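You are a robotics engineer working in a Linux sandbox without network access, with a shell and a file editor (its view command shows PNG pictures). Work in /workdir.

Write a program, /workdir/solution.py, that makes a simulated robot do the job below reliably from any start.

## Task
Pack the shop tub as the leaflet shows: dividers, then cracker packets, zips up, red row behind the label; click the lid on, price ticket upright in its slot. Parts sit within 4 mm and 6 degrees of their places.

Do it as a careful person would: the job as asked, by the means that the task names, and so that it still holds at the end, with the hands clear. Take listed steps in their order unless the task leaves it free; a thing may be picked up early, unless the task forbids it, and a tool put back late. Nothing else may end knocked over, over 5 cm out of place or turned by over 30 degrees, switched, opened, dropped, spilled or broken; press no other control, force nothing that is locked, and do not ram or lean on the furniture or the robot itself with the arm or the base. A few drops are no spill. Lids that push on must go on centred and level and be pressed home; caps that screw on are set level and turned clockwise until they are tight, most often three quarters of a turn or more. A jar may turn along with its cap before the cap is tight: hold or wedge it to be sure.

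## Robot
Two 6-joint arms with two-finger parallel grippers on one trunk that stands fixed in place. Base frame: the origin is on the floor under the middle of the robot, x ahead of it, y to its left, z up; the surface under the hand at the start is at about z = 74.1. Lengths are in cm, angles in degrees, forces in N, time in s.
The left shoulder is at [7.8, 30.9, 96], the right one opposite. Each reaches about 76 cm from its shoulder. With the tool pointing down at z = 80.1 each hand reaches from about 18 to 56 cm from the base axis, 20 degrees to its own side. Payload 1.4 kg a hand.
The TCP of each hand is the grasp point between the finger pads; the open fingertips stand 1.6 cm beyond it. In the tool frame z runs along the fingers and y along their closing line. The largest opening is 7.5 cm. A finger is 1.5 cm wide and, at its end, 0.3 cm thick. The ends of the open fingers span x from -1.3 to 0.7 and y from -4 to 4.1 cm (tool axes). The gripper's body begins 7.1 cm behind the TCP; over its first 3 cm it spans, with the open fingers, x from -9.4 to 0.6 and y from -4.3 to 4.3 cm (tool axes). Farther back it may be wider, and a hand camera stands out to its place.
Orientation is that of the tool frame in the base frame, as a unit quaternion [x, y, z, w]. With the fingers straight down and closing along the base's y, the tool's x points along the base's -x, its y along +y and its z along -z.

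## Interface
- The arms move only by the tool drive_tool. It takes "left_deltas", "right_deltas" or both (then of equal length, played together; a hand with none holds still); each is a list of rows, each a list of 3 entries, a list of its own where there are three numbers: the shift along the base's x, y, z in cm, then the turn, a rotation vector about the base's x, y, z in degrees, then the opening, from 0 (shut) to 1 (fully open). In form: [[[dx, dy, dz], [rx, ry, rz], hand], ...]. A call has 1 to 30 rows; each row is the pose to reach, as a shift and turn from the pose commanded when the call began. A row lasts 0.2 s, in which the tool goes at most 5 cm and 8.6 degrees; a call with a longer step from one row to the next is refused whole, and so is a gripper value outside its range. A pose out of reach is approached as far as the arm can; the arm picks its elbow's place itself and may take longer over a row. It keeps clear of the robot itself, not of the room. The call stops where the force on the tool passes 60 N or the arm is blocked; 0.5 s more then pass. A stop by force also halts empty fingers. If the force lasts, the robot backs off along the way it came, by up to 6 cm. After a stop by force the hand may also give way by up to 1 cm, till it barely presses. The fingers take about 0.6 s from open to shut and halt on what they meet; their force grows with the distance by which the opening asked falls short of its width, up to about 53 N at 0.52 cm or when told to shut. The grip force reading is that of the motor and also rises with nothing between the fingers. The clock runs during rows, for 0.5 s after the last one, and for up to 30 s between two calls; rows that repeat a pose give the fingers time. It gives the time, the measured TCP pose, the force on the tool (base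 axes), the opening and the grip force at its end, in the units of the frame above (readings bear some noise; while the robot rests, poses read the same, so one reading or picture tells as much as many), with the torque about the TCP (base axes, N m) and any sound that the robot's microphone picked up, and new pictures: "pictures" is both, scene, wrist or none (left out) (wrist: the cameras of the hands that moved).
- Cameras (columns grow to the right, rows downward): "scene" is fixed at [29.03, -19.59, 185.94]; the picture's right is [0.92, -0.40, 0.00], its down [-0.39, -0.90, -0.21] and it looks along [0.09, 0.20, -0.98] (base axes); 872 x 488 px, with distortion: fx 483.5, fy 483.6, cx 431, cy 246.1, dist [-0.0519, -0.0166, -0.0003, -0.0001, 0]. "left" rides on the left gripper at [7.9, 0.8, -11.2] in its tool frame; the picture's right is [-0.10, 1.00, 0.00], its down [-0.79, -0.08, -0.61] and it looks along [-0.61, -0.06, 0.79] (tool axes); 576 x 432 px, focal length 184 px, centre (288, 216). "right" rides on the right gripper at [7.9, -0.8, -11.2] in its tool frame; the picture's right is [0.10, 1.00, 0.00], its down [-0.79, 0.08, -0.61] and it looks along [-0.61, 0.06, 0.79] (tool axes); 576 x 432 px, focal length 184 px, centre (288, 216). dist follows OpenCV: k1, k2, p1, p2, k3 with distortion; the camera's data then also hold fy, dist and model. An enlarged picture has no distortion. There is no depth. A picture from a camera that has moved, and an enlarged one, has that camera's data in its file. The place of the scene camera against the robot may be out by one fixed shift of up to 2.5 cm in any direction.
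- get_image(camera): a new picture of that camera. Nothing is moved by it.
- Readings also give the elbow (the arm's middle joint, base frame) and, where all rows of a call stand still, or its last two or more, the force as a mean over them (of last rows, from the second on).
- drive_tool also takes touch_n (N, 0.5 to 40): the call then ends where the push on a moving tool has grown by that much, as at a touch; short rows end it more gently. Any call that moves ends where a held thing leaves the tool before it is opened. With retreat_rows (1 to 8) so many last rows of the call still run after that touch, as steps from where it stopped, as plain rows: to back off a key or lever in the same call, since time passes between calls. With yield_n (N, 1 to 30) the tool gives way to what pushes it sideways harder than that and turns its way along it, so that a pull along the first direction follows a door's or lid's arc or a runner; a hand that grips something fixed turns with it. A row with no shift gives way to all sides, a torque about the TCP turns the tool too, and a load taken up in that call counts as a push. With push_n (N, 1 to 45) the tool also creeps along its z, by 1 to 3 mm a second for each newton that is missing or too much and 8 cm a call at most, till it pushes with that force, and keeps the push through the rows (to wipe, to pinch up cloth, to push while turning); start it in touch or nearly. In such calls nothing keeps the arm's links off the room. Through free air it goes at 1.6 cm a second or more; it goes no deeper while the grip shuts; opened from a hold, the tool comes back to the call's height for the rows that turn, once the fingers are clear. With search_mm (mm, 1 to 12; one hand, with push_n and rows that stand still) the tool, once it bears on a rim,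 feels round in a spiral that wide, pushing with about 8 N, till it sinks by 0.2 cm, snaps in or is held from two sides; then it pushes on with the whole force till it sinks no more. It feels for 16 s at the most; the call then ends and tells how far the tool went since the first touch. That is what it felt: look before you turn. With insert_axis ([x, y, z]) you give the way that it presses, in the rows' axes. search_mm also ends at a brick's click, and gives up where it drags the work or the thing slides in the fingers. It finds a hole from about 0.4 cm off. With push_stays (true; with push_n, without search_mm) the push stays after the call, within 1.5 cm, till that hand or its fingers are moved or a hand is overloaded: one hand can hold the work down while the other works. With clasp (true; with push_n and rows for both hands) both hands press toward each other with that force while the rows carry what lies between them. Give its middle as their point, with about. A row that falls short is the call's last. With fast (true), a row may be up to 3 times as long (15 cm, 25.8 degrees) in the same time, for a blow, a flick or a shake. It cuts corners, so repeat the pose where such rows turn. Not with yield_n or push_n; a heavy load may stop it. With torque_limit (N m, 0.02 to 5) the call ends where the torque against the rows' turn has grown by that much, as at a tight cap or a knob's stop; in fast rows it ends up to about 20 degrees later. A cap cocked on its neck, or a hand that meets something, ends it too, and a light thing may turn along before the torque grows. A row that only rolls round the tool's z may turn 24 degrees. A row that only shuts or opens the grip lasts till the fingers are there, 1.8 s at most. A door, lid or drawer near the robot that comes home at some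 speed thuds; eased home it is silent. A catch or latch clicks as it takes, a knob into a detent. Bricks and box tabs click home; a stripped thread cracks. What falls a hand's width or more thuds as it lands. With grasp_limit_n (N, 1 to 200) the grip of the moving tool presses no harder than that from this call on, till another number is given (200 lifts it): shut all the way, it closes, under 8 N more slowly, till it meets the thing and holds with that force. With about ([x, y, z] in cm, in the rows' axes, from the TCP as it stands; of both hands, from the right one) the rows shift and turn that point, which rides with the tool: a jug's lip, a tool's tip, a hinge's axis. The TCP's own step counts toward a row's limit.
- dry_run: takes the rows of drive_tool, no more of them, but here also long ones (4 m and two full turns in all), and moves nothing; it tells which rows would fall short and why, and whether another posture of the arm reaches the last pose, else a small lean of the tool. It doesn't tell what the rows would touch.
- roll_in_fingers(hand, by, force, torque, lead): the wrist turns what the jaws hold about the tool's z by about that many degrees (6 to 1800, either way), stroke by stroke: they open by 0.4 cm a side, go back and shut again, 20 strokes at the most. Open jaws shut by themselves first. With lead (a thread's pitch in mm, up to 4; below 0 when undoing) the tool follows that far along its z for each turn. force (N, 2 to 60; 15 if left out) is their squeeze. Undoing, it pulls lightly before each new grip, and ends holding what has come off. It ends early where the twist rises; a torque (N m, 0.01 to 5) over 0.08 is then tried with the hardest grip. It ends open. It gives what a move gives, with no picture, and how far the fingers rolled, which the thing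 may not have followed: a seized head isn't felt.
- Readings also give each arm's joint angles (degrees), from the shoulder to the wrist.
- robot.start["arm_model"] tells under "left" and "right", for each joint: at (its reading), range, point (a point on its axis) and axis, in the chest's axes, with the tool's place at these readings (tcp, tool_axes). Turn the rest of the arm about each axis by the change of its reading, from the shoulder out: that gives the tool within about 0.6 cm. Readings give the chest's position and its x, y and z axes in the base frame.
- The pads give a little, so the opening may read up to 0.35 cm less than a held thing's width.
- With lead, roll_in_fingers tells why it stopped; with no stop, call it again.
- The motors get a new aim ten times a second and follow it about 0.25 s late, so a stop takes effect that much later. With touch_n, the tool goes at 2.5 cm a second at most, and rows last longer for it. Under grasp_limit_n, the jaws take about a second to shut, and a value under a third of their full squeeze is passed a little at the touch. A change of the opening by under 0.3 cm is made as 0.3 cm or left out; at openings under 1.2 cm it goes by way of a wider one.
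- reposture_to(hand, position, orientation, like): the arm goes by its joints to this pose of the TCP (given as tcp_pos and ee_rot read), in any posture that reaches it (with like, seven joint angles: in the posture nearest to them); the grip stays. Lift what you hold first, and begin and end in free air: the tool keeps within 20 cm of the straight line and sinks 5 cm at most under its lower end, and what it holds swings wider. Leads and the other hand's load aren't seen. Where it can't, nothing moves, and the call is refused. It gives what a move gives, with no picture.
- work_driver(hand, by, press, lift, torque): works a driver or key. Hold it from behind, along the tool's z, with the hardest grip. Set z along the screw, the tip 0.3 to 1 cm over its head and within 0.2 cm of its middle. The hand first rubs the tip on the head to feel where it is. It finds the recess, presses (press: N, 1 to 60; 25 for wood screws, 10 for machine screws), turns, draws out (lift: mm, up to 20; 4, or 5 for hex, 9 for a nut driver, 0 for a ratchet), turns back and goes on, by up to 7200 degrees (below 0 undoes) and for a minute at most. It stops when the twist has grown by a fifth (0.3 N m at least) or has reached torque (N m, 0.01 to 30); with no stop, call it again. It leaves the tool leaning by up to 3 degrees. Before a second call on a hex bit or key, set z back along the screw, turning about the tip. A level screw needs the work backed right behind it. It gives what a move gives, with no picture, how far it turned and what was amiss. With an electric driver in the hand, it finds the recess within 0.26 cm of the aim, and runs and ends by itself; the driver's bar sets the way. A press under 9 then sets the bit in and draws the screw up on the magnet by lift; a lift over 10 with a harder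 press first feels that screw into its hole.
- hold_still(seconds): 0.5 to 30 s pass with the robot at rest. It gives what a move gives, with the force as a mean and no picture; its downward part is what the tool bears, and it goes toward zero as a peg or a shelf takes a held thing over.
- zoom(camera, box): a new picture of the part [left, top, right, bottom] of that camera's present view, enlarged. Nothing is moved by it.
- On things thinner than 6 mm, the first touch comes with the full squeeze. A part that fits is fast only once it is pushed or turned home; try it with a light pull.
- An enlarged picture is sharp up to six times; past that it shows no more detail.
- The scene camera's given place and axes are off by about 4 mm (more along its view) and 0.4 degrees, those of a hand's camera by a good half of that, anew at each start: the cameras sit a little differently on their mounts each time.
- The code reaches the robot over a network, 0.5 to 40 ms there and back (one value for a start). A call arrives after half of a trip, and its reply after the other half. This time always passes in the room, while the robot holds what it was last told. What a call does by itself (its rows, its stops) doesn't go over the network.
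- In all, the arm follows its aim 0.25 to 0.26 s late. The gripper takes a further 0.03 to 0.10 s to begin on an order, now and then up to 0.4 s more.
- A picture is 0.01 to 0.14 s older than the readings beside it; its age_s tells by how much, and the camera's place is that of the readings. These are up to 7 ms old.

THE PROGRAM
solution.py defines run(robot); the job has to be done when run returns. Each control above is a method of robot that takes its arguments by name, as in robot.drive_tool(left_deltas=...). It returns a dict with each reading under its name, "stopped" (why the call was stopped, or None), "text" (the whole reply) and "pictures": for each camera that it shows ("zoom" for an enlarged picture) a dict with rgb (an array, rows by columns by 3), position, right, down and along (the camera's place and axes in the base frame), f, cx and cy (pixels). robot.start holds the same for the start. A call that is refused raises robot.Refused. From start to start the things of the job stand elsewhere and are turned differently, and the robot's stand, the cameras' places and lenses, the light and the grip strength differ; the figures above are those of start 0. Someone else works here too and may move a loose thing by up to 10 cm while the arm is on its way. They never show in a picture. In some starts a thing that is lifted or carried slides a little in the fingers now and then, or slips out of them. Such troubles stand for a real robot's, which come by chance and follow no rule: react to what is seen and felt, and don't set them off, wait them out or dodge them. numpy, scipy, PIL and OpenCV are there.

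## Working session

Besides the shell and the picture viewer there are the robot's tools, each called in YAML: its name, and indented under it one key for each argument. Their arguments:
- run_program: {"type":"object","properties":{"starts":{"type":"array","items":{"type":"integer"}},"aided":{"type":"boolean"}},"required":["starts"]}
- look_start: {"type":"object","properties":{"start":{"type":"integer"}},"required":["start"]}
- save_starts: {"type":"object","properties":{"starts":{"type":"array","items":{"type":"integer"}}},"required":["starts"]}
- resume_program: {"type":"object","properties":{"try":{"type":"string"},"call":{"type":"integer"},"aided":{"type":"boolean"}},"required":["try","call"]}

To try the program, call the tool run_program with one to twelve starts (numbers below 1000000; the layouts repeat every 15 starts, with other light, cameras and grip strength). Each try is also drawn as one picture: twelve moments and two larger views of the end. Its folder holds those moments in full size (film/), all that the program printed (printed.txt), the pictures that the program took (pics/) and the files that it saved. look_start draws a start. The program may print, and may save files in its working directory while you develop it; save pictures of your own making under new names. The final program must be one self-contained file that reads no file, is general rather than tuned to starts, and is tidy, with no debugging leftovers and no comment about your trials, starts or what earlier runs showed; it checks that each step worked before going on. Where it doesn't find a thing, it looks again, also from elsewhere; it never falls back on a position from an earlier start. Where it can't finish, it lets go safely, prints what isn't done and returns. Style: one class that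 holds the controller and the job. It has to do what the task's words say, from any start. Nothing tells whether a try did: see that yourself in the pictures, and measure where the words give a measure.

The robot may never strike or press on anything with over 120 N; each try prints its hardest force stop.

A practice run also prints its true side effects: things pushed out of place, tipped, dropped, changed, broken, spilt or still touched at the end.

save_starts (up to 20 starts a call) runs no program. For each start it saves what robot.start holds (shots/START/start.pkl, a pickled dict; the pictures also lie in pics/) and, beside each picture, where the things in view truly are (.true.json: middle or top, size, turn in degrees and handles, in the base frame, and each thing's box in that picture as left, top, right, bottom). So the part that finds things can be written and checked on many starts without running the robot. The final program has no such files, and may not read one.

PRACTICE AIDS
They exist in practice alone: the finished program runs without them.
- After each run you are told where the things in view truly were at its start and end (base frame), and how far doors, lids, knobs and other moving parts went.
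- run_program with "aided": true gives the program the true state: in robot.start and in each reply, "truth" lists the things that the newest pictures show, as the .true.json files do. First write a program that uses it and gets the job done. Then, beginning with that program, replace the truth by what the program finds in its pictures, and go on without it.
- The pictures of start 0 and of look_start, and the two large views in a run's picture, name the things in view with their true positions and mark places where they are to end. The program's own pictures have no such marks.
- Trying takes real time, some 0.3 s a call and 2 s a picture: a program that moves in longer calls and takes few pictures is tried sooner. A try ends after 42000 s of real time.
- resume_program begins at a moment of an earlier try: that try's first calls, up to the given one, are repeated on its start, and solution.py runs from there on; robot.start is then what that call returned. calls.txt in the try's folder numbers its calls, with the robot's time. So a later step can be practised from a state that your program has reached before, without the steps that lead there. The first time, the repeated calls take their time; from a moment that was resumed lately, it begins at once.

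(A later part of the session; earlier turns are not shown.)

View /workdir/dev/t.png

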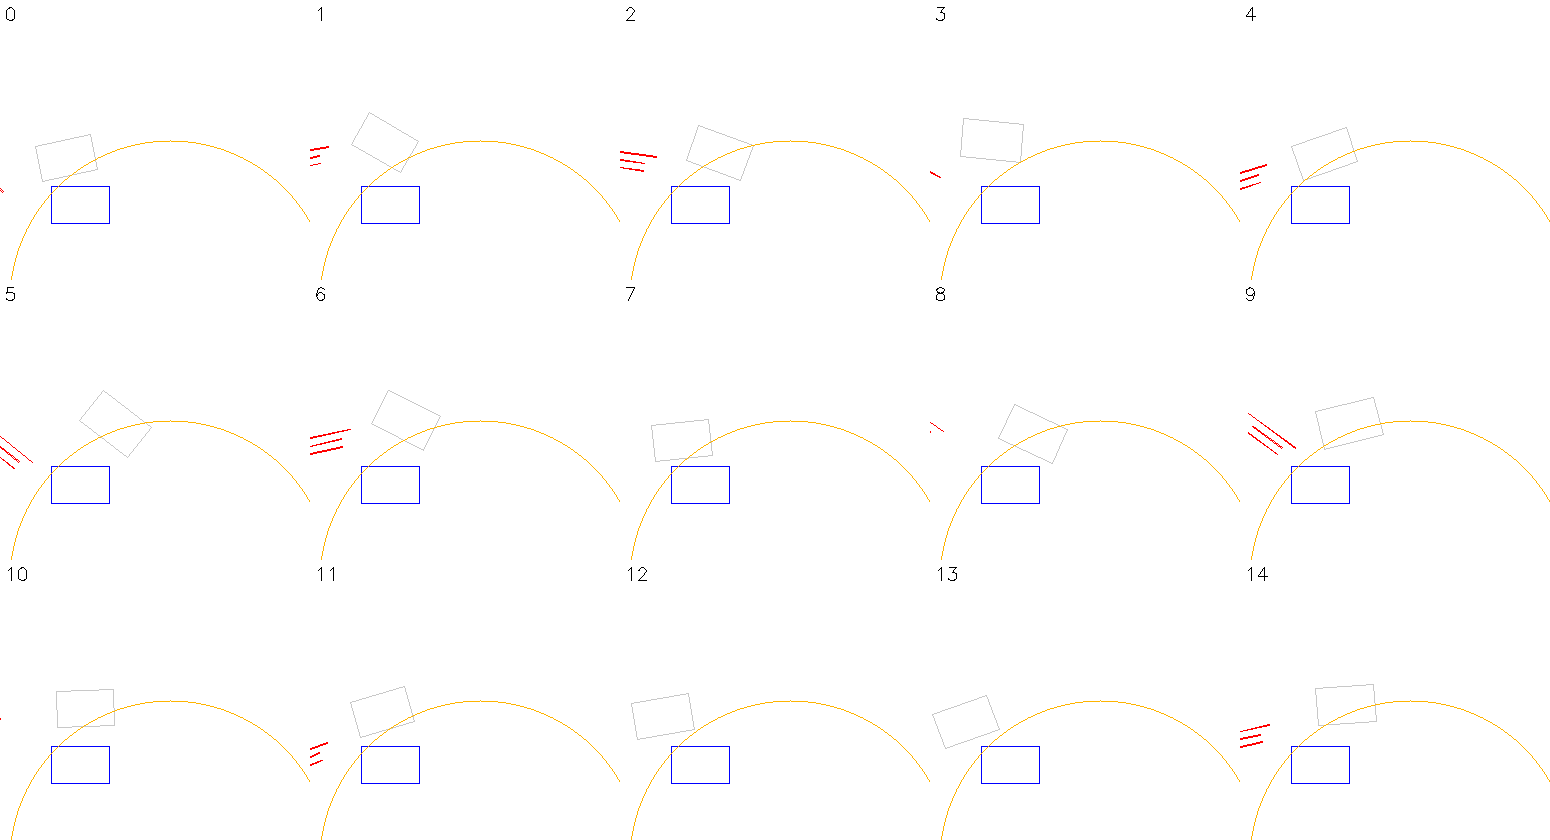

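```bash
cd /workdir && wc -l src/*.py && cat build.sh && cat src/a_geo.py src/b_shapes.py
```

```text
  127 src/a_geo.py
  152 src/b_shapes.py
  166 src/c_vision.py
  403 src/d_core.py
  556 src/e_job.py
   16 src/z_end.py
 1420 total
#!/bin/sh
# ./build.sh        -> final program;  ./build.sh dev/e1.py -> with dev hooks
cd /workdir
if [ -n "$1" ]; then cat src/*.py dev/hook.py "$1" > solution.py; else cat src/*.py > solution.py; fi
python3 -m pyflakes solution.py 2>/dev/null | head; python3 -c "import ast;ast.parse(open('solution.py').read())"
"""Packs the shop tub: dividers, cracker packets, lid and price ticket.

Every thing is an edge model that is fitted to the hand cameras' pictures. One Kalman filter holds
the places of the things together with the arms' hidden errors, so each look also calibrates the
arm that took it. Lengths are in cm at the things' nominal size; their common scale is estimated.
"""
from contextlib import suppress
from functools import partial
from types import SimpleNamespace as Record

import cv2
import numpy as np
from scipy.ndimage import gaussian_filter1d
from scipy.optimize import linear_sum_assignment
from scipy.spatial import ConvexHull

U, V, W = np.eye(3)
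ZERO = np.zeros(3)
DEG = np.pi / 180
ORIGIN = np.array([45., 0., 74.])
JOINTS = [0, 1, 3, 4, 5, 6]
OPEN, EMPTY = 7.5, .025
SWING = np.arange(-42, 43, 6)


# ---------------------------------------------------------------- geometry

def frame(rotation=np.eye(3), position=ZERO):
    pose = np.eye(4)
    pose[:3, :3], pose[:3, 3] = rotation, position
    return pose


def inverse(pose):
    return frame(pose[:3, :3].T, -pose[:3, :3].T @ pose[:3, 3])


def rotation(vector):
    return cv2.Rodrigues(np.asarray(vector, float))[0]


def turn_vector(matrix):
    sine = (matrix - matrix.T)[[2, 0, 1], [1, 2, 0]] / 2
    if np.trace(matrix) < 2.9:
        return cv2.Rodrigues(np.ascontiguousarray(matrix))[0].ravel()
    return sine * (1 + sine @ sine / 6)


def twist(six):
    return frame(rotation(six[3:]), six[:3])


def untwist(pose):
    return np.r_[pose[:3, 3], turn_vector(pose[:3, :3])]


def shift(x=0., y=0., z=0.):
    return frame(position=(x, y, z))


def turn(axis, degrees):
    return frame(rotation(axis * degrees * DEG))


def apply(pose, points):
    return np.asarray(points, float) @ pose[:3, :3].T + pose[:3, 3]


def heading(pose):
    return np.arctan2(pose[1, 0], pose[0, 0]) / DEG


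def blend(start, end, part):
    six = untwist(inverse(start) @ end)
    return start @ twist(six * part)


def from_quaternion(q):
    q = np.array(q, float) / np.linalg.norm(q)
    sine = np.linalg.norm(q[:3])
    return rotation(q[:3] / max(sine, 1e-9) * 2 * np.arctan2(sine, q[3]))


def tool(yaw=0., pitch=0., roll=0.):
    """Fingers down, camera behind; pitch leans them away from the camera, roll to its left."""
    return turn(W, yaw) @ turn(U, roll) @ turn(V, -pitch) @ frame(np.diag([-1., 1., -1.]))


def sigmas(length, angle):
    return np.r_[np.broadcast_to(length, 3), np.broadcast_to(angle, 3) * DEG]


def box_points(box):
    """A lattice over a box that is given as three (low, high) pairs."""
    axes = [np.linspace(low, high, 2 + int((high - low) / 2.5)) for low, high in box]
    return np.stack(np.meshgrid(*axes), -1).reshape(-1, 3)


def forward(chain, joints, jacobian=False):
    pose, axes, points = np.eye(4), [], []
    for axis, point, angle in zip(chain.axes, chain.points, (joints - chain.zero) * DEG):
        axes.append(pose[:3, :3] @ axis)
        points.append(pose[:3, :3] @ point + pose[:3, 3])
        about = rotation(axis * angle)
        pose = pose @ frame(about, point - about @ point)
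    pose = pose @ chain.tool
    if not jacobian:
        return pose
    return pose, np.vstack([np.cross(axes, pose[:3, 3] - points).T, np.transpose(axes)])


def solve_joints(chain, target, joints, limits):
    """The joints nearest to the target pose, and the miss in cm."""
    weight = np.array([1, 1, 1, 20, 20, 20.])
    for _ in range(40):
        pose, jacobian = forward(chain, joints, True)
        miss = weight * np.r_[target[:3, 3] - pose[:3, 3], turn_vector(target[:3, :3] @ pose[:3, :3].T)]
        if np.linalg.norm(miss) < .003:
            break
        jacobian = jacobian * weight[:, None]
        step = np.linalg.solve(jacobian.T @ jacobian + .3 * np.eye(6), jacobian.T @ miss) / DEG
        moved = np.clip(joints + step * min(1, 25 / np.abs(step).max()), *limits.T)
        if np.abs(moved - joints).max() < .002:
            break
        joints = moved
    return joints, np.linalg.norm(miss)


# ---------------------------------------------------------------- edge models
# A thing's axes: u along its length, v across (the tub's label faces -v), w up from its foot.

# A tint mixes red, green, blue, and the least and the greatest of the three. Yellow has two mixes,
# as it may lie before a darker ground or before a paler yellow.
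TINTS = {'green': [(-1, 1, 0, 0, 0)], 'blue': [(-1, 0, 1, 0, 0)], 'red': [(1, -1, 0, 0, 0)],
         'yellow': [(.7, .5, -1, 0, 0), (.4, .4, -1.5, 0, 0)], 'pale': [(-.2, .2, 1, 0, 0)],
         'bright': [(.33, .34, .33, 0, 0)], 'pink': [(.7, -1.3, .6, 0, 0)], 'grey': [(0, 0, 0, 1.3, -1)]}
TINT_MIX = np.array([(mixes[0], mixes[-1]) for mixes in TINTS.values()], np.float32)
POINT, ALONG, FACE, OTHER = (slice(k, k + 3) for k in (0, 3, 6, 9))
TINT, BAR, WEIGHT, RADIUS, ROUGH = range(12, 17)

TUB = Record(length=9.44, width=5.98, height=9.64, floor=.32, groove=3.02, row=2.91, cell=6.17)
PLATE = Record(long=9.085, short=5.615, height=5.3, half=.1)
PACKET = Record(width=2.7, half=1.01, height=8.48,
                skin=[(2.76, .03, 8.38), (2.63, .03, -.16), (2.08, .41, -.05), (0, .48, -.04), (2.17, .72, 1.15),
                      (2.06, .84, 4.49), (0, .96, 1.37), (0, 1., 5.12), (1.63, .99, 3.4)])
TRAY = Record(pitch=6.85, row=4.81, foot=.585, height=3.44)
RACK = Record(pitch=2.5, foot=.585, height=1.73, length=4.13)
TICKET = Record(width=2.92, half=.1, height=4.83)
LID = Record(length=9.8, width=6.35, height=.9, ridge=3.53, half=.77, top=2.9, seat=9.15, floor=1.7)
COLOURS = {'red': (.07, .0), 'orange': (.05, -.04), 'green': (-.03, -.05), 'white': (0, 0)}


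def edge(start, end, face, tint, other=ZERO, bar=0., weight=1., radius=0., rough=.05, step=.5):
    """Samples of an edge whose tint falls toward face; with other, only where it is an outline."""
    start, end = np.array(start, float), np.array(end, float)
    length = np.linalg.norm(end - start)
    count = max(1, round(length / step))
    points = start + (end - start) * ((np.arange(count) + .5) / count)[:, None]
    rest = np.r_[(end - start) / length, face, other, list(TINTS).index(tint), bar, weight, radius, rough]
    return np.c_[points, np.tile(rest, (count, 1))]


def model(edges=(), blocks=(), convex=False):
    """Edge samples, and the solid blocks (u0, u1, v0, v1, w0, w1) that hide what lies behind."""
    blocks = np.sort(np.array(blocks, float).reshape(-1, 3, 2), axis=2)
    return Record(edges=np.vstack([np.zeros((0, 17)), *edges]), blocks=blocks, inner=blocks[:0] if convex else blocks)


def placed(shape, pose):
    edges = shape.edges.copy()
    edges[:, POINT] = apply(pose, edges[:, POINT])
    for part in (ALONG, FACE, OTHER):
        edges[:, part] = edges[:, part] @ pose[:3, :3].T
    return model([edges], apply(pose, shape.blocks.transpose(0, 2, 1)).transpose(0, 2, 1), not len(shape.inner))


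def joined(*shapes):
    return model([shape.edges for shape in shapes], np.vstack([shape.blocks for shape in shapes]))


def plate_model(length, height, tint, tops, bottoms, notches=()):
    half, edges = PLATE.half, []
    for side in (-1, 1):
        v = side * half
        edges += [edge((a, 0, height), (b, 0, height), side * V, tint, radius=.085) for a, b in tops]
        edges += [edge((a, v, 0), (b, v, 0), -W, tint, side * V, weight=.6) for a, b in bottoms]
        for end in (-1, 1):
            edges.append(edge((end * length, v, .5), (end * length, v, height - .5), end * U, tint, side * V, step=.3))
            edges += [edge((u - end * .15, v, low), (u - end * .15, v, high), end * U, tint, side * V, weight=.5)
                      for u, low, high in notches]
    return model(edges, [(-length, length, -half, half, 0, height)])


def long_model():
    return plate_model(PLATE.long, PLATE.height, 'yellow', [(-8.7, 8.7)], [(-8.6, -3.6), (-2.4, 2.4), (3.6, 8.6)],
                       [(u, .5, 2.5) for u in (-TUB.groove, TUB.groove)])


def short_model():
    return plate_model(PLATE.short, PLATE.height, 'blue', [(-5.3, -3.4), (-2.4, -.5), (.5, 2.4), (3.4, 5.3)],
                       [(-5.2, 5.2)], [(u, 2.9, 4.8) for u in (-TUB.row, 0, TUB.row)])


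def ticket_model():
    return plate_model(TICKET.width, TICKET.height, 'pale', [(-2.7, 2.7)], [(-2.7, 2.7)])


def rack_model():
    edges, blocks = [], []
    for slot in range(-3, 3):
        for side in (-1, 1):
            near, far = (slot * RACK.pitch + side * v for v in (.165, .853))
            blocks.append((-RACK.length, RACK.length, near, far, 0, RACK.height))
            edges += [edge((-3.8, v, RACK.height), (3.8, v, RACK.height), face, 'bright', weight=.3, step=.9)
                      for v, face in ((near, -side * V), (far, side * V))]
    return model(edges, blocks)


def tray_model():
    length, outer, inner, top, edges, blocks = 10.42, 1.617, 1.139, TRAY.height, [], []
    for row in range(4):
        v = (row - 1.5) * TRAY.row
        for side in (-1, 1):
            edges.append(edge((-length, v + side * outer, top), (length, v + side * outer, top), side * V, 'green',
                              step=.7))
            edges += [edge((u - 2.9, v + side * inner, top), (u + 2.9, v + side * inner, top), -side * V, 'green',
                           step=.7) for u in (-TRAY.pitch, 0, TRAY.pitch)]
            edges += [edge((side * u, v - 1, top), (side * u, v + 1, top), side * face, 'green', step=.3)
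                      for u, face in ((3.08, -U), (3.70, U), (9.82, -U), (length, U))]
            blocks += [(-length, length, v + side * inner, v + side * outer, 0, top),
                       (side * 9.82, side * length, v - outer, v + outer, 0, top)]
    return model(edges, blocks)


def packet_model():
    """A pillow: wherever its skin turns away from the eye, it shows greyer than what lies behind."""
    width, half, height = PACKET.width, PACKET.half, PACKET.height
    skin = [(end * u, side * v, w) for u, v, w in PACKET.skin for end in (-1, 1) for side in (-1, 1)]
    hull, edges = ConvexHull(skin), []
    for face, corners in enumerate(hull.simplices):
        for k, other in enumerate(hull.neighbors[face]):
            normals, (start, end) = hull.equations[[face, other], :3], hull.points[np.delete(corners, k)]
            over_hollow = abs(start[1] - end[1]) > .1 and max(start[2], end[2]) > 7
            if face < other and normals[0] @ normals[1] < .999 and not over_hollow:
                edges.append(edge(start, end, normals[0], 'grey', normals[1], rough=.09, step=.35))
    edges += [edge((u, 0, 7.2), (u, 0, 8.3), np.sign(u) * U, 'grey', np.sign(v) * V, rough=.09, step=.3)
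              for u, v, _ in skin[:4]]
    return model(edges, [(-2.2, 2.2, -half, half, 0, 6.4), (-width, width, -.4, .4, 0, height)], True)


def tub_model():
    length, width, edges = 9.33, 5.845, []
    for side in (-1, 1):
        for w, weight in ((9.546, 1.), (.15, .5)):
            edges.append(edge((-9, side * width, w), (9, side * width, w), V, 'pale', bar=.2, weight=weight))
            edges.append(edge((side * length, -5.5, w), (side * length, 5.5, w), U, 'pale', bar=.2, weight=weight))
        edges.append(edge((side * 4.18, -6, 1.2), (side * 4.18, -6, 3.5), side * U, 'red', step=.3))
        edges.append(edge((-3.9, -6, 2.35 + side * 1.45), (3.9, -6, 2.35 + side * 1.45), side * W, 'red'))
    return model(edges, [(-4.1, 4.1, -5.97, -5.87, 1., 3.7)])


def lid_model():
    radius, edges = .35, []
    length, width = LID.length - radius, LID.width - radius
    for side in (-1, 1):
        for w, face in ((LID.height - radius, W), (radius, -W)):
            edges.append(edge((-9, side * width, w), (9, side * width, w), side * V, 'pink', face, radius=radius))
            edges.append(edge((side * length, -5.6, w), (side * length, 5.6, w), side * U, 'pink', face, radius=radius))
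    return model(edges, [(-LID.length, LID.length, -LID.width, LID.width, 0, LID.height),
                         (-LID.ridge, LID.ridge, -LID.half, LID.half, LID.height, LID.top)], True)


def hand_model(opening):
    levels = [(1.7, .4, -1.6, .45), (.4, -.9, -2.7, .7), (-.9, -2.4, -3.9, 1.25), (-2.4, -4, -5.2, 1.8),
              (-4, -5.6, -6.5, 2.4)]
    blocks = [(back, .75, side * (opening / 2 - .05), side * (opening / 2 + thick), low, high)
              for low, high, back, thick in levels for side in (-1, 1)]
    return model([], blocks + [(-9.4, .8, -5.5, 5.5, -20, -5.6)])
```

```bash
cd /workdir && cat src/c_vision.py
```

```text
# ---------------------------------------------------------------- fitting models to pictures

def project(view, points):
    return view.focal * points[..., :2] / np.maximum(points[..., 2:], .5) + view.centre


def channels(rgb):
    return np.concatenate([rgb, rgb.min(-1, keepdims=True), rgb.max(-1, keepdims=True)], -1)


def hidden(points, eye, blocks):
    rays = eye - points
    rays[np.abs(rays) < 1e-6] = 1e-6
    enter = (blocks[None, :, :, 0] + .03 - points[:, None]) / rays[:, None]
    leave = (blocks[None, :, :, 1] - .03 - points[:, None]) / rays[:, None]
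    near, far = np.minimum(enter, leave).max(2), np.maximum(enter, leave).min(2)
    return ((far > near) & (far > 0) & (near < 1)).any(1)


def showing(edges, blocks, pose):
    """The samples that their own thing does not hide; pose is the thing's in the camera's frame."""
    eye = inverse(pose)[:3, 3]
    rays = eye - edges[:, POINT]
    edges = edges[(rays * edges[:, FACE]).sum(1) * (rays * edges[:, OTHER]).sum(1) <= 0]
    return edges[~hidden(edges[:, POINT], eye, blocks)]


def bulge(edges, scale):
    """How many px a rounded or thin edge shows beside its middle line; blur widens the thinnest."""
    return np.hypot(edges[:, RADIUS] * scale, .9 * (edges[:, RADIUS] > 0))


def outline(view, edges, pose):
    """Where samples lie in the picture, the way in which their tint rises, and their px per cm."""
    points = apply(pose, edges[:, POINT])
    spot = project(view, points)
    along, inward = ((project(view, points + .01 * way @ pose[:3, :3].T) - spot) * 100
                     for way in (edges[:, ALONG], -edges[:, FACE] - edges[:, OTHER]))
    stretch = np.linalg.norm(along, axis=-1) + 1e-9
    normal = along[..., ::-1] * (-1, 1) / stretch[..., None]
    normal *= np.where((inward * normal).sum(-1) < 0, -1, 1)[..., None]
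    scale = view.focal / np.maximum(points[..., 2], .5)
    return spot - normal * bulge(edges, scale)[:, None], normal, scale, stretch


def visible(view, shape, pose):
    edges = showing(shape.edges, shape.inner, pose)
    spot, _, scale, stretch = outline(view, edges, pose)
    inside = ((spot > 4) & (spot < np.array(view.rgb.shape[1::-1]) - 5)).all(1)
    edges = edges[inside & (scale < view.focal / 2) & (stretch > .2 * scale)]
    for cover, blocks in view.covers:
        back = inverse(cover)
        edges = edges[~hidden(apply(back @ pose, edges[:, POINT]), back[:3, 3], blocks)]
    return edges


def match(view, edges, pose, reach):
    """For each sample the best edge across it within reach px: its place, normal and quality."""
    spot, normal, scale, stretch = outline(view, edges, pose)
    across = np.arange(-reach - 6, reach + 6.1, .5)
    along = np.linspace(-.2, .2, 5) * stretch[:, None]
    grid = (spot[:, None, None] + across[:, None] * normal[:, None, None]
            + along[:, :, None, None] * (normal[:, ::-1] * (1, -1))[:, None, None])
    grid = grid.astype(np.float32).reshape(len(spot), -1, 2)
    strips = cv2.remap(view.rgb, grid[..., 0], grid[..., 1], cv2.INTER_LINEAR, borderMode=cv2.BORDER_REPLICATE)
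    strips = channels(strips.reshape(len(spot), 5, len(across), 3).mean(1))
    profiles = np.einsum('noc,nmc->mno', strips, TINT_MIX[edges[:, TINT].astype(int)])
    answer = gaussian_filter1d(profiles, 2., order=1).max(0) * 5
    bars = edges[:, BAR] > 0
    if bars.any():
        smooth = gaussian_filter1d(profiles[0, bars], 2.)
        flank = np.round(np.clip(1.6 * edges[bars, BAR] * scale[bars], 3, 9) + 1).astype(int)[:, None]
        low, high = (np.take_along_axis(smooth, np.clip(np.arange(len(across)) + way * flank, 0, len(across) - 1), 1)
                     for way in (-1, 1))
        answer[bars] = smooth - (low + high) / 2 - np.abs(high - low) / 4
    peak = (answer > np.roll(answer, 1, 1)) & (answer >= np.roll(answer, -1, 1)) & (np.abs(across) <= reach)
    merit = peak * np.maximum(answer, 0) ** .7 * np.exp(-.7 * (across / reach) ** 2)
    rows, best = np.arange(len(spot)), np.clip(merit.argmax(1), 1, len(across) - 2)
    before, top, after = (answer[rows, best + k] for k in (-1, 0, 1))
    offset = across[best] + .25 * np.clip((before - after) / np.minimum(before - 2 * top + after, -1e-6), -1, 1)
    quality = (merit[rows, best] > 0) * np.clip((top - 2) / 8, 0, 1) * edges[:, WEIGHT]
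    return spot + offset[:, None] * normal, normal, quality


def linearise(view, edges, pose, spots, normal):
    """How far the spots lie from the samples in px, and how a twist of the pose changes that."""
    points = apply(pose, edges[:, POINT])
    scale = view.focal / np.maximum(points[:, 2], .5)
    slope = np.c_[normal, -(normal * points[:, :2]).sum(1) / points[:, 2]] * scale[:, None] @ pose[:3, :3]
    miss = ((spots - project(view, points)) * normal).sum(1) + bulge(edges, scale)
    return miss, np.c_[slope, np.cross(edges[:, POINT], slope)], scale


def fit(view, shape, expected, spread, pose=None, reach=None):
    """Fits a model near its expected pose; score is the share of its visible edges that agree."""
    pose = expected if pose is None else pose
    prior = np.linalg.inv(spread + 1e-9 * np.eye(6))
    edges = visible(view, shape, pose)
    if reach is None and len(edges):
        _, slope, _ = linearise(view, edges, pose, *outline(view, edges, pose)[:2])
        reach = np.clip(2.5 * np.sqrt(((slope @ spread) * slope).sum(1).mean()), 4, 26)
    while len(edges) > 5:
        spots, normal, quality = match(view, edges, pose, round(reach))
        width = max(.5, reach / 3)
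        for _ in range(5):
            miss, slope, scale = linearise(view, edges, pose, spots, normal)
            slack = np.maximum(width, edges[:, ROUGH] * scale / 2)
            noise = 6 * (width ** 2 + (6 * edges[:, ROUGH] ** 2 * scale) ** 2)
            weight = quality / (1 + (miss / slack) ** 2) ** 2 / noise
            information, pull = slope.T @ (slope * weight[:, None]), slope.T @ (weight * miss)
            step = np.linalg.solve(information + prior, pull - prior @ untwist(inverse(expected) @ pose))
            pose = pose @ twist(step)
        if reach < 2.5:
            agreed = (quality * (np.abs(miss) < np.maximum(1.2, edges[:, ROUGH] * scale))).sum()
            away = untwist(inverse(expected) @ pose)
            return Record(pose=pose, information=information, pull=pull - information @ step, agreed=agreed,
                          score=agreed / edges[:, WEIGHT].sum(), surprise=away @ prior @ away)
        reach *= .68
        edges = visible(view, shape, pose)
    return Record(pose=pose, information=np.zeros((6, 6)), pull=np.zeros(6), agreed=0., score=0., surprise=0.)


def direction_maps(view, tint, slack):
    """For 16 directions: how clearly the tint rises that way near each px, less mere clutter."""
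    plane = cv2.GaussianBlur(channels(view.rgb) @ TINT_MIX[tint, 0], (0, 0), 1.)
    gx, gy = (cv2.Sobel(plane, cv2.CV_32F, *way, ksize=3) / 8 for way in ((1, 0), (0, 1)))
    strength = np.clip((np.hypot(gx, gy) - .8) / 3, 0, 1)
    angle = np.arctan2(gy, gx)
    disc = cv2.getStructuringElement(cv2.MORPH_ELLIPSE, (2 * slack + 1, 2 * slack + 1))
    maps = np.array([cv2.GaussianBlur(cv2.dilate(strength * (np.cos(angle - k * np.pi / 8) > .95), disc), (0, 0),
                                      slack / 2) for k in range(16)])
    return maps - .7 * maps.mean(0)


def search(view, shape, poses, places, slack, count):
    """The likeliest of the poses (in the camera's frame) when moved to each of the places."""
    maps, found = {}, []
    size = np.array(view.rgb.shape[1::-1])
    for pose in poses:
        edges = showing(shape.edges, shape.inner, frame(pose[:3, :3], pose[:3, 3] + places.mean(0)))
        edges = edges[np.linspace(0, len(edges) - 1, min(len(edges), 130)).astype(int)]
        points = apply(pose, edges[:, POINT]) + places[:, None]
        spot = project(view, points)
        along, inward = (project(view, points + .01 * way @ pose[:3, :3].T) - spot
                         for way in (edges[:, ALONG], -edges[:, FACE] - edges[:, OTHER]))
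        side = np.sign(inward[..., 1] * along[..., 0] - inward[..., 0] * along[..., 1])
        way = np.round(np.arctan2(side * along[..., 0], -side * along[..., 1]) * 8 / np.pi).astype(int) % 16
        inside = ((spot >= 0) & (spot < size - 1)).all(-1) & (points[..., 2] > 2)
        column, row = np.clip(spot + .5, 0, size - 1).astype(int).transpose(2, 0, 1)
        total = np.zeros(len(places))
        for tint in np.unique(edges[:, TINT]).astype(int):
            if tint not in maps:
                maps[tint] = direction_maps(view, tint, slack)
            own = edges[:, TINT] == tint
            total += (maps[tint][way[:, own], row[:, own], column[:, own]] * inside[:, own]) @ edges[own, WEIGHT]
        total /= edges[:, WEIGHT].sum()
        found += [(total[k], frame(pose[:3, :3], pose[:3, 3] + places[k])) for k in np.argsort(-total)[:3 * count]]
    best = []
    for _, pose in sorted(found, key=lambda item: -item[0]):
        if all(np.linalg.norm(untwist(inverse(pose) @ other) / sigmas(1.8, 12)) > 1 for other in best):
            best.append(pose)
            if len(best) == count:
                break
    return best
```

```bash
cd /workdir && cat src/d_core.py
```

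```text
class Packer:
    """The filter, the arms' control and the job."""

    PLAY = np.array([.15, .15, .15, .25, .25, .25])

    def __init__(self, robot):
        self.robot = robot
        self.mean, self.covariance = np.zeros(0), np.zeros((0, 0))
        self.level, self.scale = self.unknown([1.]), self.unknown([.025])
        self.left, self.right = self.arms = [self.new_arm(name) for name in ('left', 'right')]
        self.read(robot.start)
        self.things, self.heard = [], ''
        self.prepare_job()

    # ------------------------------------------------------------ filter

    def unknown(self, sigma):
        slots = np.arange(len(sigma)) + len(self.mean)
        self.mean = np.r_[self.mean, np.zeros(len(sigma))]
        self.covariance = np.pad(self.covariance, (0, len(sigma)))
        self.covariance[slots, slots] = np.square(sigma)
        return slots

    def new_arm(self, name):
        start = self.robot.start
        data, camera = start['arm_model'][name], start['pictures'][name]
        chest = frame(np.array(start['chest axes']).T, start['chest position'])
        axes = np.array(data['axis'])[JOINTS] @ chest[:3, :3].T
        chain = Record(axes=axes / np.linalg.norm(axes, axis=1)[:, None], zero=np.array(data['at'])[JOINTS],
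                       points=apply(chest, np.array(data['point'])[JOINTS]),
                       tool=self.squared(chest @ frame(np.array(data['tool_axes']).T, data['tcp'])))
        hand = frame(from_quaternion(start[name + '_ee_rot']), start[name + '_tcp_pos'])
        eye = self.squared(frame(np.array([camera['right'], camera['down'], camera['along']]).T, camera['position']))
        limits = np.array(data['range'])[JOINTS] + (3, -3)
        limits[2, 0] = 30
        arm = Record(name=name, side=1 if name == 'left' else -1, chain=chain, limits=limits, joints=chain.zero,
                     mount=inverse(hand) @ eye, focal=camera['f'], size=np.array(camera['rgb'].shape[1::-1]),
                     offset=self.unknown([1, 1, 1, 3.5, 3.5, 3.5]), play=self.unknown(self.PLAY),
                     base=self.unknown([1.2] * 3), seat=self.unknown(sigmas(.2, .25)), grip=1., parent=None)
        arm.slots = np.r_[arm.offset, arm.play, arm.base, arm.seat]
        return arm

    @staticmethod
    def squared(pose):
        left, _, right = np.linalg.svd(pose[:3, :3])
        return frame(left @ right, pose[:3, 3])

    def new_thing(self, name, shape, hull, repeats=(), enough=.6, stray=False, **handling):
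        """hull is the box to keep clear of; repeats are the steps at which the thing looks the same."""
        thing = Record(name=name, shape=shape, hull=np.reshape(hull, (3, 2)), repeats=repeats, enough=enough,
                       stray=stray, parent=None, base=None, settled=True, slots=self.unknown([0.] * 6), **handling)
        self.things.append(thing)
        return thing

    def assume(self, thing, parent, base, sigma):
        """Starts a thing afresh at base in its parent's frame; no parent means on the table."""
        thing.parent, thing.base = parent, base
        self.mean[thing.slots] = self.covariance[thing.slots] = self.covariance[:, thing.slots] = 0
        self.loosen(thing, sigma)

    def assume_standing(self, thing, pose, length=5., angle=20.):
        base = shift(*pose[:2, 3]) @ turn(W, heading(pose))
        self.assume(thing, None, base, sigmas((length, length, .03), (.1, .1, angle)))

    def loosen(self, thing, sigma, pivot=ZERO):
        lever = np.eye(6)
        lever[:3, 3:] = np.cross(pivot, np.eye(3)).T
        self.covariance[np.ix_(thing.slots, thing.slots)] += lever * np.square(sigma) @ lever.T

    def pose(self, item, state=None):
        """The pose of a thing or a hand, or with None that of the table."""
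        state = self.mean if state is None else state
        if item is None:
            return shift(z=ORIGIN[2] + state[self.level[0]])
        if not self.is_arm(item):
            return self.pose(item.parent, state) @ item.base @ twist(state[item.slots])
        pose = forward(item.chain, item.joints + state[item.offset] + state[item.play]) @ item.rest
        pose[:3, 3] = ORIGIN + (pose[:3, 3] + state[item.base] - ORIGIN) / (1 + state[self.scale[0]])
        return pose

    def is_arm(self, item):
        return item is self.left or item is self.right

    def eye(self, arm, state=None):
        state = self.mean if state is None else state
        mount = arm.mount @ twist(state[arm.seat])
        mount[:3, 3] /= 1 + state[self.scale[0]]
        return self.pose(arm, state) @ mount

    def seen_from(self, arm, thing, state=None):
        """A thing's pose in a camera's frame, and how its twist follows the filter's state."""
        state = self.mean if state is None else state
        slots, item = [*self.level, *self.scale, *arm.slots], thing
        while item is not None:
            slots, item = slots + list(item.slots), item.parent
        pose = inverse(self.eye(arm, state)) @ self.pose(thing, state)
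        slope = np.zeros((6, len(state)))
        for slot in set(slots):
            nudged = state.copy()
            nudged[slot] += 1e-4
            slope[:, slot] = untwist(inverse(self.eye(arm, nudged) @ pose) @ self.pose(thing, nudged)) * 1e4
        return pose, slope

    def update(self, arm, thing, found):
        damp = np.linalg.inv(np.eye(6) + found.information * sigmas(.02, .06) ** 2)
        information, pull, state = damp @ found.information, damp @ found.pull, self.mean
        for _ in range(3):
            pose, slope = self.seen_from(arm, thing, state)
            cross = self.covariance @ slope.T
            gain = cross @ np.linalg.inv(np.eye(6) + information @ slope @ cross)
            away = untwist(inverse(found.pose) @ pose) + slope @ (self.mean - state)
            state = self.mean + gain @ (pull - information @ away)
        self.mean = state
        self.covariance -= gain @ information @ cross.T
        self.covariance = (self.covariance + self.covariance.T) / 2

    def read(self, reply):
        """Takes in the readings; the joints' play is forgotten as far as they have moved."""
        for arm in self.arms:
            joints = np.array(reply[arm.name + '_joint angles'])[JOINTS]
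            travel = np.abs(joints - arm.joints)
            keep = np.exp(-travel / 3 - np.linalg.norm(travel) / 30)
            self.mean[arm.play] *= keep
            self.covariance[arm.play] *= keep[:, None]
            self.covariance[:, arm.play] *= keep
            self.covariance[arm.play, arm.play] += (1 - keep ** 2) * self.PLAY ** 2
            self.covariance[arm.offset, arm.offset] += .03 ** 2 * np.linalg.norm(travel) / 30
            arm.joints, arm.width = joints, reply[arm.name + '_grip_width']
            arm.force = np.array(reply[arm.name + '_wrist_force'])
            arm.reading = frame(from_quaternion(reply[arm.name + '_ee_rot']), reply[arm.name + '_tcp_pos'])
            arm.rest = inverse(forward(arm.chain, joints)) @ arm.reading

    # ------------------------------------------------------------ looking

    def photograph(self, arm, points=None, margin=1.5):
        """A picture enlarged to show the points, or else the whole view."""
        half, middle = arm.size / 2, arm.size / 2
        if points is not None:
            points = apply(inverse(self.eye(arm)), points)
            spots = np.clip(project(Record(focal=arm.focal, centre=half), points), 0, arm.size)
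            reach = np.ptp(spots, axis=0) / 2 + margin * arm.focal / max(np.median(points[:, 2]), 5)
            half = np.ceil(np.clip((reach / half).max(), 1 / 6, 1) * half / (4, 3) - 1e-6) * (4, 3)
            middle = np.clip((spots.min(0) + spots.max(0)) // 2, half, arm.size - half)
        reply = self.robot.zoom(camera=arm.name, box=[int(k) for k in (*(middle - half), *(middle + half))])
        picture = reply['pictures']['zoom']
        return Record(arm=arm, rgb=np.asarray(picture['rgb'], np.float32), focal=picture['f'], covers=[],
                      centre=np.array([picture['cx'], picture['cy']]) - .5)

    def whole(self, thing):
        """A thing's model together with the parts that are settled in it."""
        parts = [part for part in self.things if part.parent is thing and part.settled]
        return joined(thing.shape, *(placed(part.shape, part.base) for part in parts)) if parts else thing.shape

    def extent(self, *things):
        return np.vstack([apply(self.pose(thing), self.whole(thing).edges[:, POINT]) for thing in things])

    def cover(self, view, thing):
        back = inverse(self.eye(view.arm))
        others = [(other, other.shape) for other in self.things if other.base is not None and other is not thing
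                  and not (other.parent is thing and other.settled)]
        others += [(arm, hand_model(arm.width)) for arm in self.arms]
        view.covers = [(back @ self.pose(item), shape.blocks) for item, shape in others]

    def measure(self, view, thing, starts=(None,), reach=None):
        expected, slope = self.seen_from(view.arm, thing)
        spread, shape = slope @ self.covariance @ slope.T, self.whole(thing)
        self.cover(view, thing)
        return max((fit(view, shape, expected, spread, start, reach) for start in starts),
                   key=lambda found: found.agreed * found.score * (1 - .15 * (found.surprise > 50)))

    def jolt(self, thing):
        """Allows for a slip of a thing in the fingers, or for a nudge where it stands."""
        if self.is_arm(thing.parent):
            self.loosen(thing, sigmas((.5, .05, .5), (1, 4, 1)), thing.grasp[:3, 3])
        else:
            self.loosen(thing, sigmas((.4, .4, 0), (0, 0, 2.5)) if thing.parent is None else sigmas(.3, 3))

    def track(self, view, thing):
        """Corrects the filter by a thing that the picture shows about where it is expected."""
        found = self.measure(view, thing)
        before = self.covariance.copy()
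        if found.score < .95:
            self.jolt(thing)
            expected, slope = self.seen_from(view.arm, thing)
            draws = np.random.default_rng(0).multivariate_normal(ZERO.repeat(2), slope @ self.covariance @ slope.T, 8)
            starts = [None] + [expected @ twist(1.2 * draw) for draw in draws]
            if thing.repeats and found.score < .8:
                pose = self.pose(thing)
                starts += self.guesses(view, thing, pose[:2, 3], (8, 8), heading(pose) + np.arange(-9, 10, 3))[0][:5]
            elif self.is_arm(thing.parent) and found.score < .6:
                pivot = shift(*thing.grasp[:3, 3])
                starts += [expected @ pivot @ turn(V, angle) @ inverse(pivot) for angle in (-20, -10, 10, 20)]
            moved = self.measure(view, thing, starts)
            if moved.agreed > 1.12 * found.agreed + 2 and moved.score > found.score or found.surprise > 50:
                found = moved
            else:
                self.covariance = before.copy()
        if found.score < thing.enough or found.surprise > 50 or found.agreed < 6:
            self.covariance = before
            return False
        self.update(view.arm, thing, found)
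        return True

    def guesses(self, view, thing, middle, extent, yaws):
        """Likely poses, in the camera's frame, of a thing within extent of middle, and their error in px."""
        eye = self.eye(view.arm)
        grid = np.mgrid[-extent[0]:extent[0] + .1:.8, -extent[1]:extent[1] + .1:.8, 0:1].reshape(3, -1).T
        if thing.stray:
            grid = grid[self.room(apply(self.pose(None) @ shift(*middle, 1), grid), thing, *self.parts_of(thing)) > 0]
        centre = inverse(eye) @ self.pose(None) @ shift(*middle)
        slack = int(np.clip(.6 * view.focal / np.linalg.norm(centre[:3, 3]), 2, 9))
        poses = [centre @ turn(W, yaw) for yaw in yaws]
        return search(view, self.whole(thing), poses, grid @ eye[:3, :3], slack, 10), 2.2 * slack

    def candidate(self, view, thing, middle, extent, yaws):
        """The best fit of a thing that stands within extent of middle, and its pose; changes nothing."""
        eye, (starts, reach) = self.eye(view.arm), self.guesses(view, thing, middle, extent, yaws)
        before, fits = (self.mean.copy(), self.covariance.copy(), thing.parent, thing.base), []
        for _ in range(4):
            for start in starts:
                self.assume_standing(thing, eye @ start, 8., 25.)
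                fits.append(self.measure(view, thing, reach=reach))
            best = np.argmax([found.agreed * found.score * (found.surprise < 40) for found in fits])
            if best < len(fits) - len(starts):
                break
            starts = [fits[best].pose @ shift(way * u, way * v) for u, v in thing.repeats for way in (-1, 1)]
        self.mean, self.covariance, thing.parent, thing.base = before
        return fits[best], eye @ fits[best].pose

    def find(self, arm, thing, middle, extent, yaws):
        """Searches the camera's view for a standing thing, then an enlargement of the likeliest place."""
        corners = np.array([(x, y, z) for x in (-1, 1) for y in (-1, 1) for z in (0, 1)])
        view = self.photograph(arm, apply(self.pose(None) @ shift(*middle), corners * (*extent, 9)), 5.)
        _, pose = self.candidate(view, thing, middle, extent, yaws)
        view = self.photograph(arm, apply(pose, self.whole(thing).edges[:, POINT]), 4.)
        found, pose = self.candidate(view, thing, pose[:2, 3], (4.8, 4.8), heading(pose) + np.arange(-16, 17, 4))
        if found.score < thing.enough or found.agreed < 20 or found.surprise > 40:
            return False
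        self.assume_standing(thing, pose, 8., 25.)
        self.update(arm, thing, found)
        return True

    # ------------------------------------------------------------ moving

    def joints_for(self, arm, target, near=None):
        """The joint readings that truly bring the hand to target, or None if it is out of reach."""
        error = self.mean[arm.offset] + self.mean[arm.play]
        position = ORIGIN + (target[:3, 3] - ORIGIN) * (1 + self.mean[self.scale[0]]) - self.mean[arm.base]
        if near is None:
            way = position - arm.chain.points[0]
            bearing = np.arctan2(way[1], way[0]) / DEG
            near = np.array([-bearing, 45, 75, 45, 90, 0.])
            near[5] = np.clip((heading(target @ turn(V, 180)) - bearing + 180) % 360 - 180, -110, 110)
        joints, miss = solve_joints(arm.chain, frame(target[:3, :3], position) @ inverse(arm.rest), near + error,
                                    arm.limits + error[:, None])
        return joints - error if miss < .03 else None

    def reaches(self, arm, *targets):
        return all(self.joints_for(arm, target) is not None for target in targets)

    def drive(self, arm, path, grip=None, **options):
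        """Plays joint readings as rows; returns why the call was stopped, if it was."""
        arm.grip = arm.grip if grip is None else float(np.clip(grip, 0, 1))
        poses = [forward(arm.chain, joints) @ arm.rest for joints in path]
        for first in range(0, len(poses), 18):
            rows, last = [], arm.reading
            for pose in poses[first:first + 18]:
                step = untwist(inverse(last) @ pose)
                count = int(np.ceil(max(np.linalg.norm(step[:3]) / 4.8, np.linalg.norm(step[3:]) / DEG / 8.2, .5)))
                for between in (blend(last, pose, (k + 1) / count) for k in range(count)):
                    spin = turn_vector(between[:3, :3] @ arm.reading[:3, :3].T) / DEG
                    rows.append([(between[:3, 3] - arm.reading[:3, 3]).tolist(), spin.tolist(), arm.grip])
                last = pose
            reply = self.robot.drive_tool(**{arm.name + '_deltas': rows[:30]}, pictures='none', **options)
            self.read(reply)
            self.heard += reply.get('heard') or ''
            if 'left the tool' in (reply['stopped'] or ''):
                raise Slipped('a thing slipped out of the %s hand' % arm.name)
            if reply['stopped']:
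                return reply['stopped']
        return None

    def glide(self, arm, *targets, pace=2.5, wait=0, **options):
        """Moves the hand along straight lines after wait rows; pace is in cm a row."""
        path, joints, last = [arm.joints] * wait, arm.joints, self.pose(arm)
        for target in targets:
            step = untwist(inverse(last) @ target)
            count = int(np.ceil(max(np.linalg.norm(step[:3]), np.linalg.norm(step[3:]) / DEG / 2.4, .01) / pace))
            for k in range(count):
                joints = self.joints_for(arm, blend(last, target, (k + 1) / count), joints)
                if joints is None:
                    raise Setback('a place is out of the %s arm\'s reach' % arm.name)
                path.append(joints)
            last = target
        return self.drive(arm, path, **options)

    def carried(self, arm):
        return next((thing for thing in self.things if thing.parent is arm), None)

    def probes(self, arm, opening):
        """Points on the outside of a hand, its camera and its load, in the tool's frame."""
        boxes = [*hand_model(opening).blocks[:-1], ((-9.4, .8), (-5, 5), (-12, -7)), ((5.5, 10), (-3, 3), (-14, -9.9))]
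        points = [box_points(np.array(box)) for box in boxes]
        load = self.carried(arm)
        if load is not None:
            points.append(apply(self.in_hand(load), box_points(load.hull)))
        return np.vstack(points)

    def in_hand(self, thing):
        return thing.base @ twist(self.mean[thing.slots])

    def room(self, points, *ignore):
        """How far each of the points stays from the things on the table."""
        least = np.full(len(points), np.inf)
        for thing in self.things:
            if not self.is_arm(thing.parent) and not any(thing is other for other in ignore):
                local = apply(inverse(self.pose(thing)), points)
                least = np.minimum(least, np.maximum(thing.hull[:, 0] - local, local - thing.hull[:, 1]).max(1))
        return least

    def headroom(self, points, *ignore):
        return np.minimum(self.room(points, *ignore), points[:, 2] - self.pose(None)[2, 3]).min()

    def pose_at(self, arm, joints):
        now, arm.joints = arm.joints, joints
        pose, arm.joints = self.pose(arm), now
        return pose

    def raised(self, arm, pose, rise):
        """Joints for a pose lifted by rise, with the fingers leant outward as far as the reach asks."""
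        across = rotation(W * self.bearing(arm, pose[:3, 3]) * DEG) @ V
        for lean in range(0, 41, 5):
            joints = self.joints_for(arm, frame(rotation(-across * lean * DEG) @ pose[:3, :3], pose[:3, 3] + rise * W))
            if joints is not None:
                return joints
        return None

    def travel(self, arm, target, opening=None):
        """Moves the hand through free air by its joints, in as low an arch as clears everything."""
        goal, start = self.joints_for(arm, target), self.pose(arm)
        if goal is None:
            raise Setback('a place is out of the %s arm\'s reach' % arm.name)
        probes, best = self.probes(arm, max(arm.width, opening or 0)), None
        ends = min(self.headroom(apply(pose, probes)) for pose in (start, target))
        for rise in (0, 2, 4, 7, 10):
            stops = [self.raised(arm, pose, rise) for pose in (start, target)] if rise else []
            path = [arm.joints]
            for stop in [joints for joints in stops if joints is not None] + [goal]:
                count = 1 + int(np.abs(stop - path[-1]).max() / 4)
                path += list(np.linspace(path[-1], stop, count + 1)[1:])
            middle = path[len(path) // 4:-(len(path) // 4) or None]
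            room = min(self.headroom(apply(self.pose_at(arm, joints), probes)) - needed
                       for part, needed in ((path, min(ends - .2, 1.5)), (middle, min(ends + .5, 1.5)))
                       for joints in part)
            if best is None or room > best[0] + .05:
                best = room, path
            if room >= 0:
                break
        path = best[1]
        path = path[1:-1] + [(path[-2] + 3 * goal) / 4, goal]
        if self.drive(arm, path, None if opening is None else opening / OPEN):
            raise Setback('the %s arm was stopped on its way' % arm.name)

    def above(self, arm, pose, rise):
        """The pose lifted by rise, or by as much of it as the arm reaches."""
        for part in (1, .8, .6, .4, .2):
            joints = self.raised(arm, pose, rise * part)
            if joints is not None:
                return self.pose_at(arm, joints)
        return pose

    def lift(self, arm, straight, rise):
        """Takes the hand up by rise, of which the first part is straight up."""
        pose = self.pose(arm)
        first = [shift(z=straight) @ pose] if self.reaches(arm, shift(z=straight) @ pose) else []
        self.glide(arm, *first, self.above(arm, pose, rise), pace=1.6)

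    def press(self, arm, force, rows=8):
        self.drive(arm, [arm.joints] * rows, push_n=force, insert_axis=[0, 0, -1])

    def relax(self, arm):
        """Eases off a press, by which the soft joints have been bent."""
        for _ in range(4):
            if arm.force[2] > 7:
                self.glide(arm, shift(z=(arm.force[2] - 3) / 25) @ self.pose(arm), pace=.6)

    def set_grip(self, arm, opening, **options):
        """Opens or shuts the fingers to so many cm."""
        self.drive(arm, [arm.joints] * 2, opening / OPEN, **options)

    def vantage(self, arm, point, yaw, pitch, roll, distance, ahead=10.):
        """The hand's pose that shows a point so many degrees ahead of the fingers' direction."""
        pose = tool(yaw, pitch, roll)
        ray = pose[:3, :3] @ (-np.sin(ahead * DEG), 0, np.cos(ahead * DEG))
        return shift(*(point - distance * ray - pose[:3, :3] @ arm.mount[:3, 3])) @ pose

    def bearing(self, arm, point):
        way = point - arm.chain.points[0]
        return np.arctan2(way[1], way[0]) / DEG

    def height(self, pose):
        return pose[2, 3] - self.pose(None)[2, 3]
```

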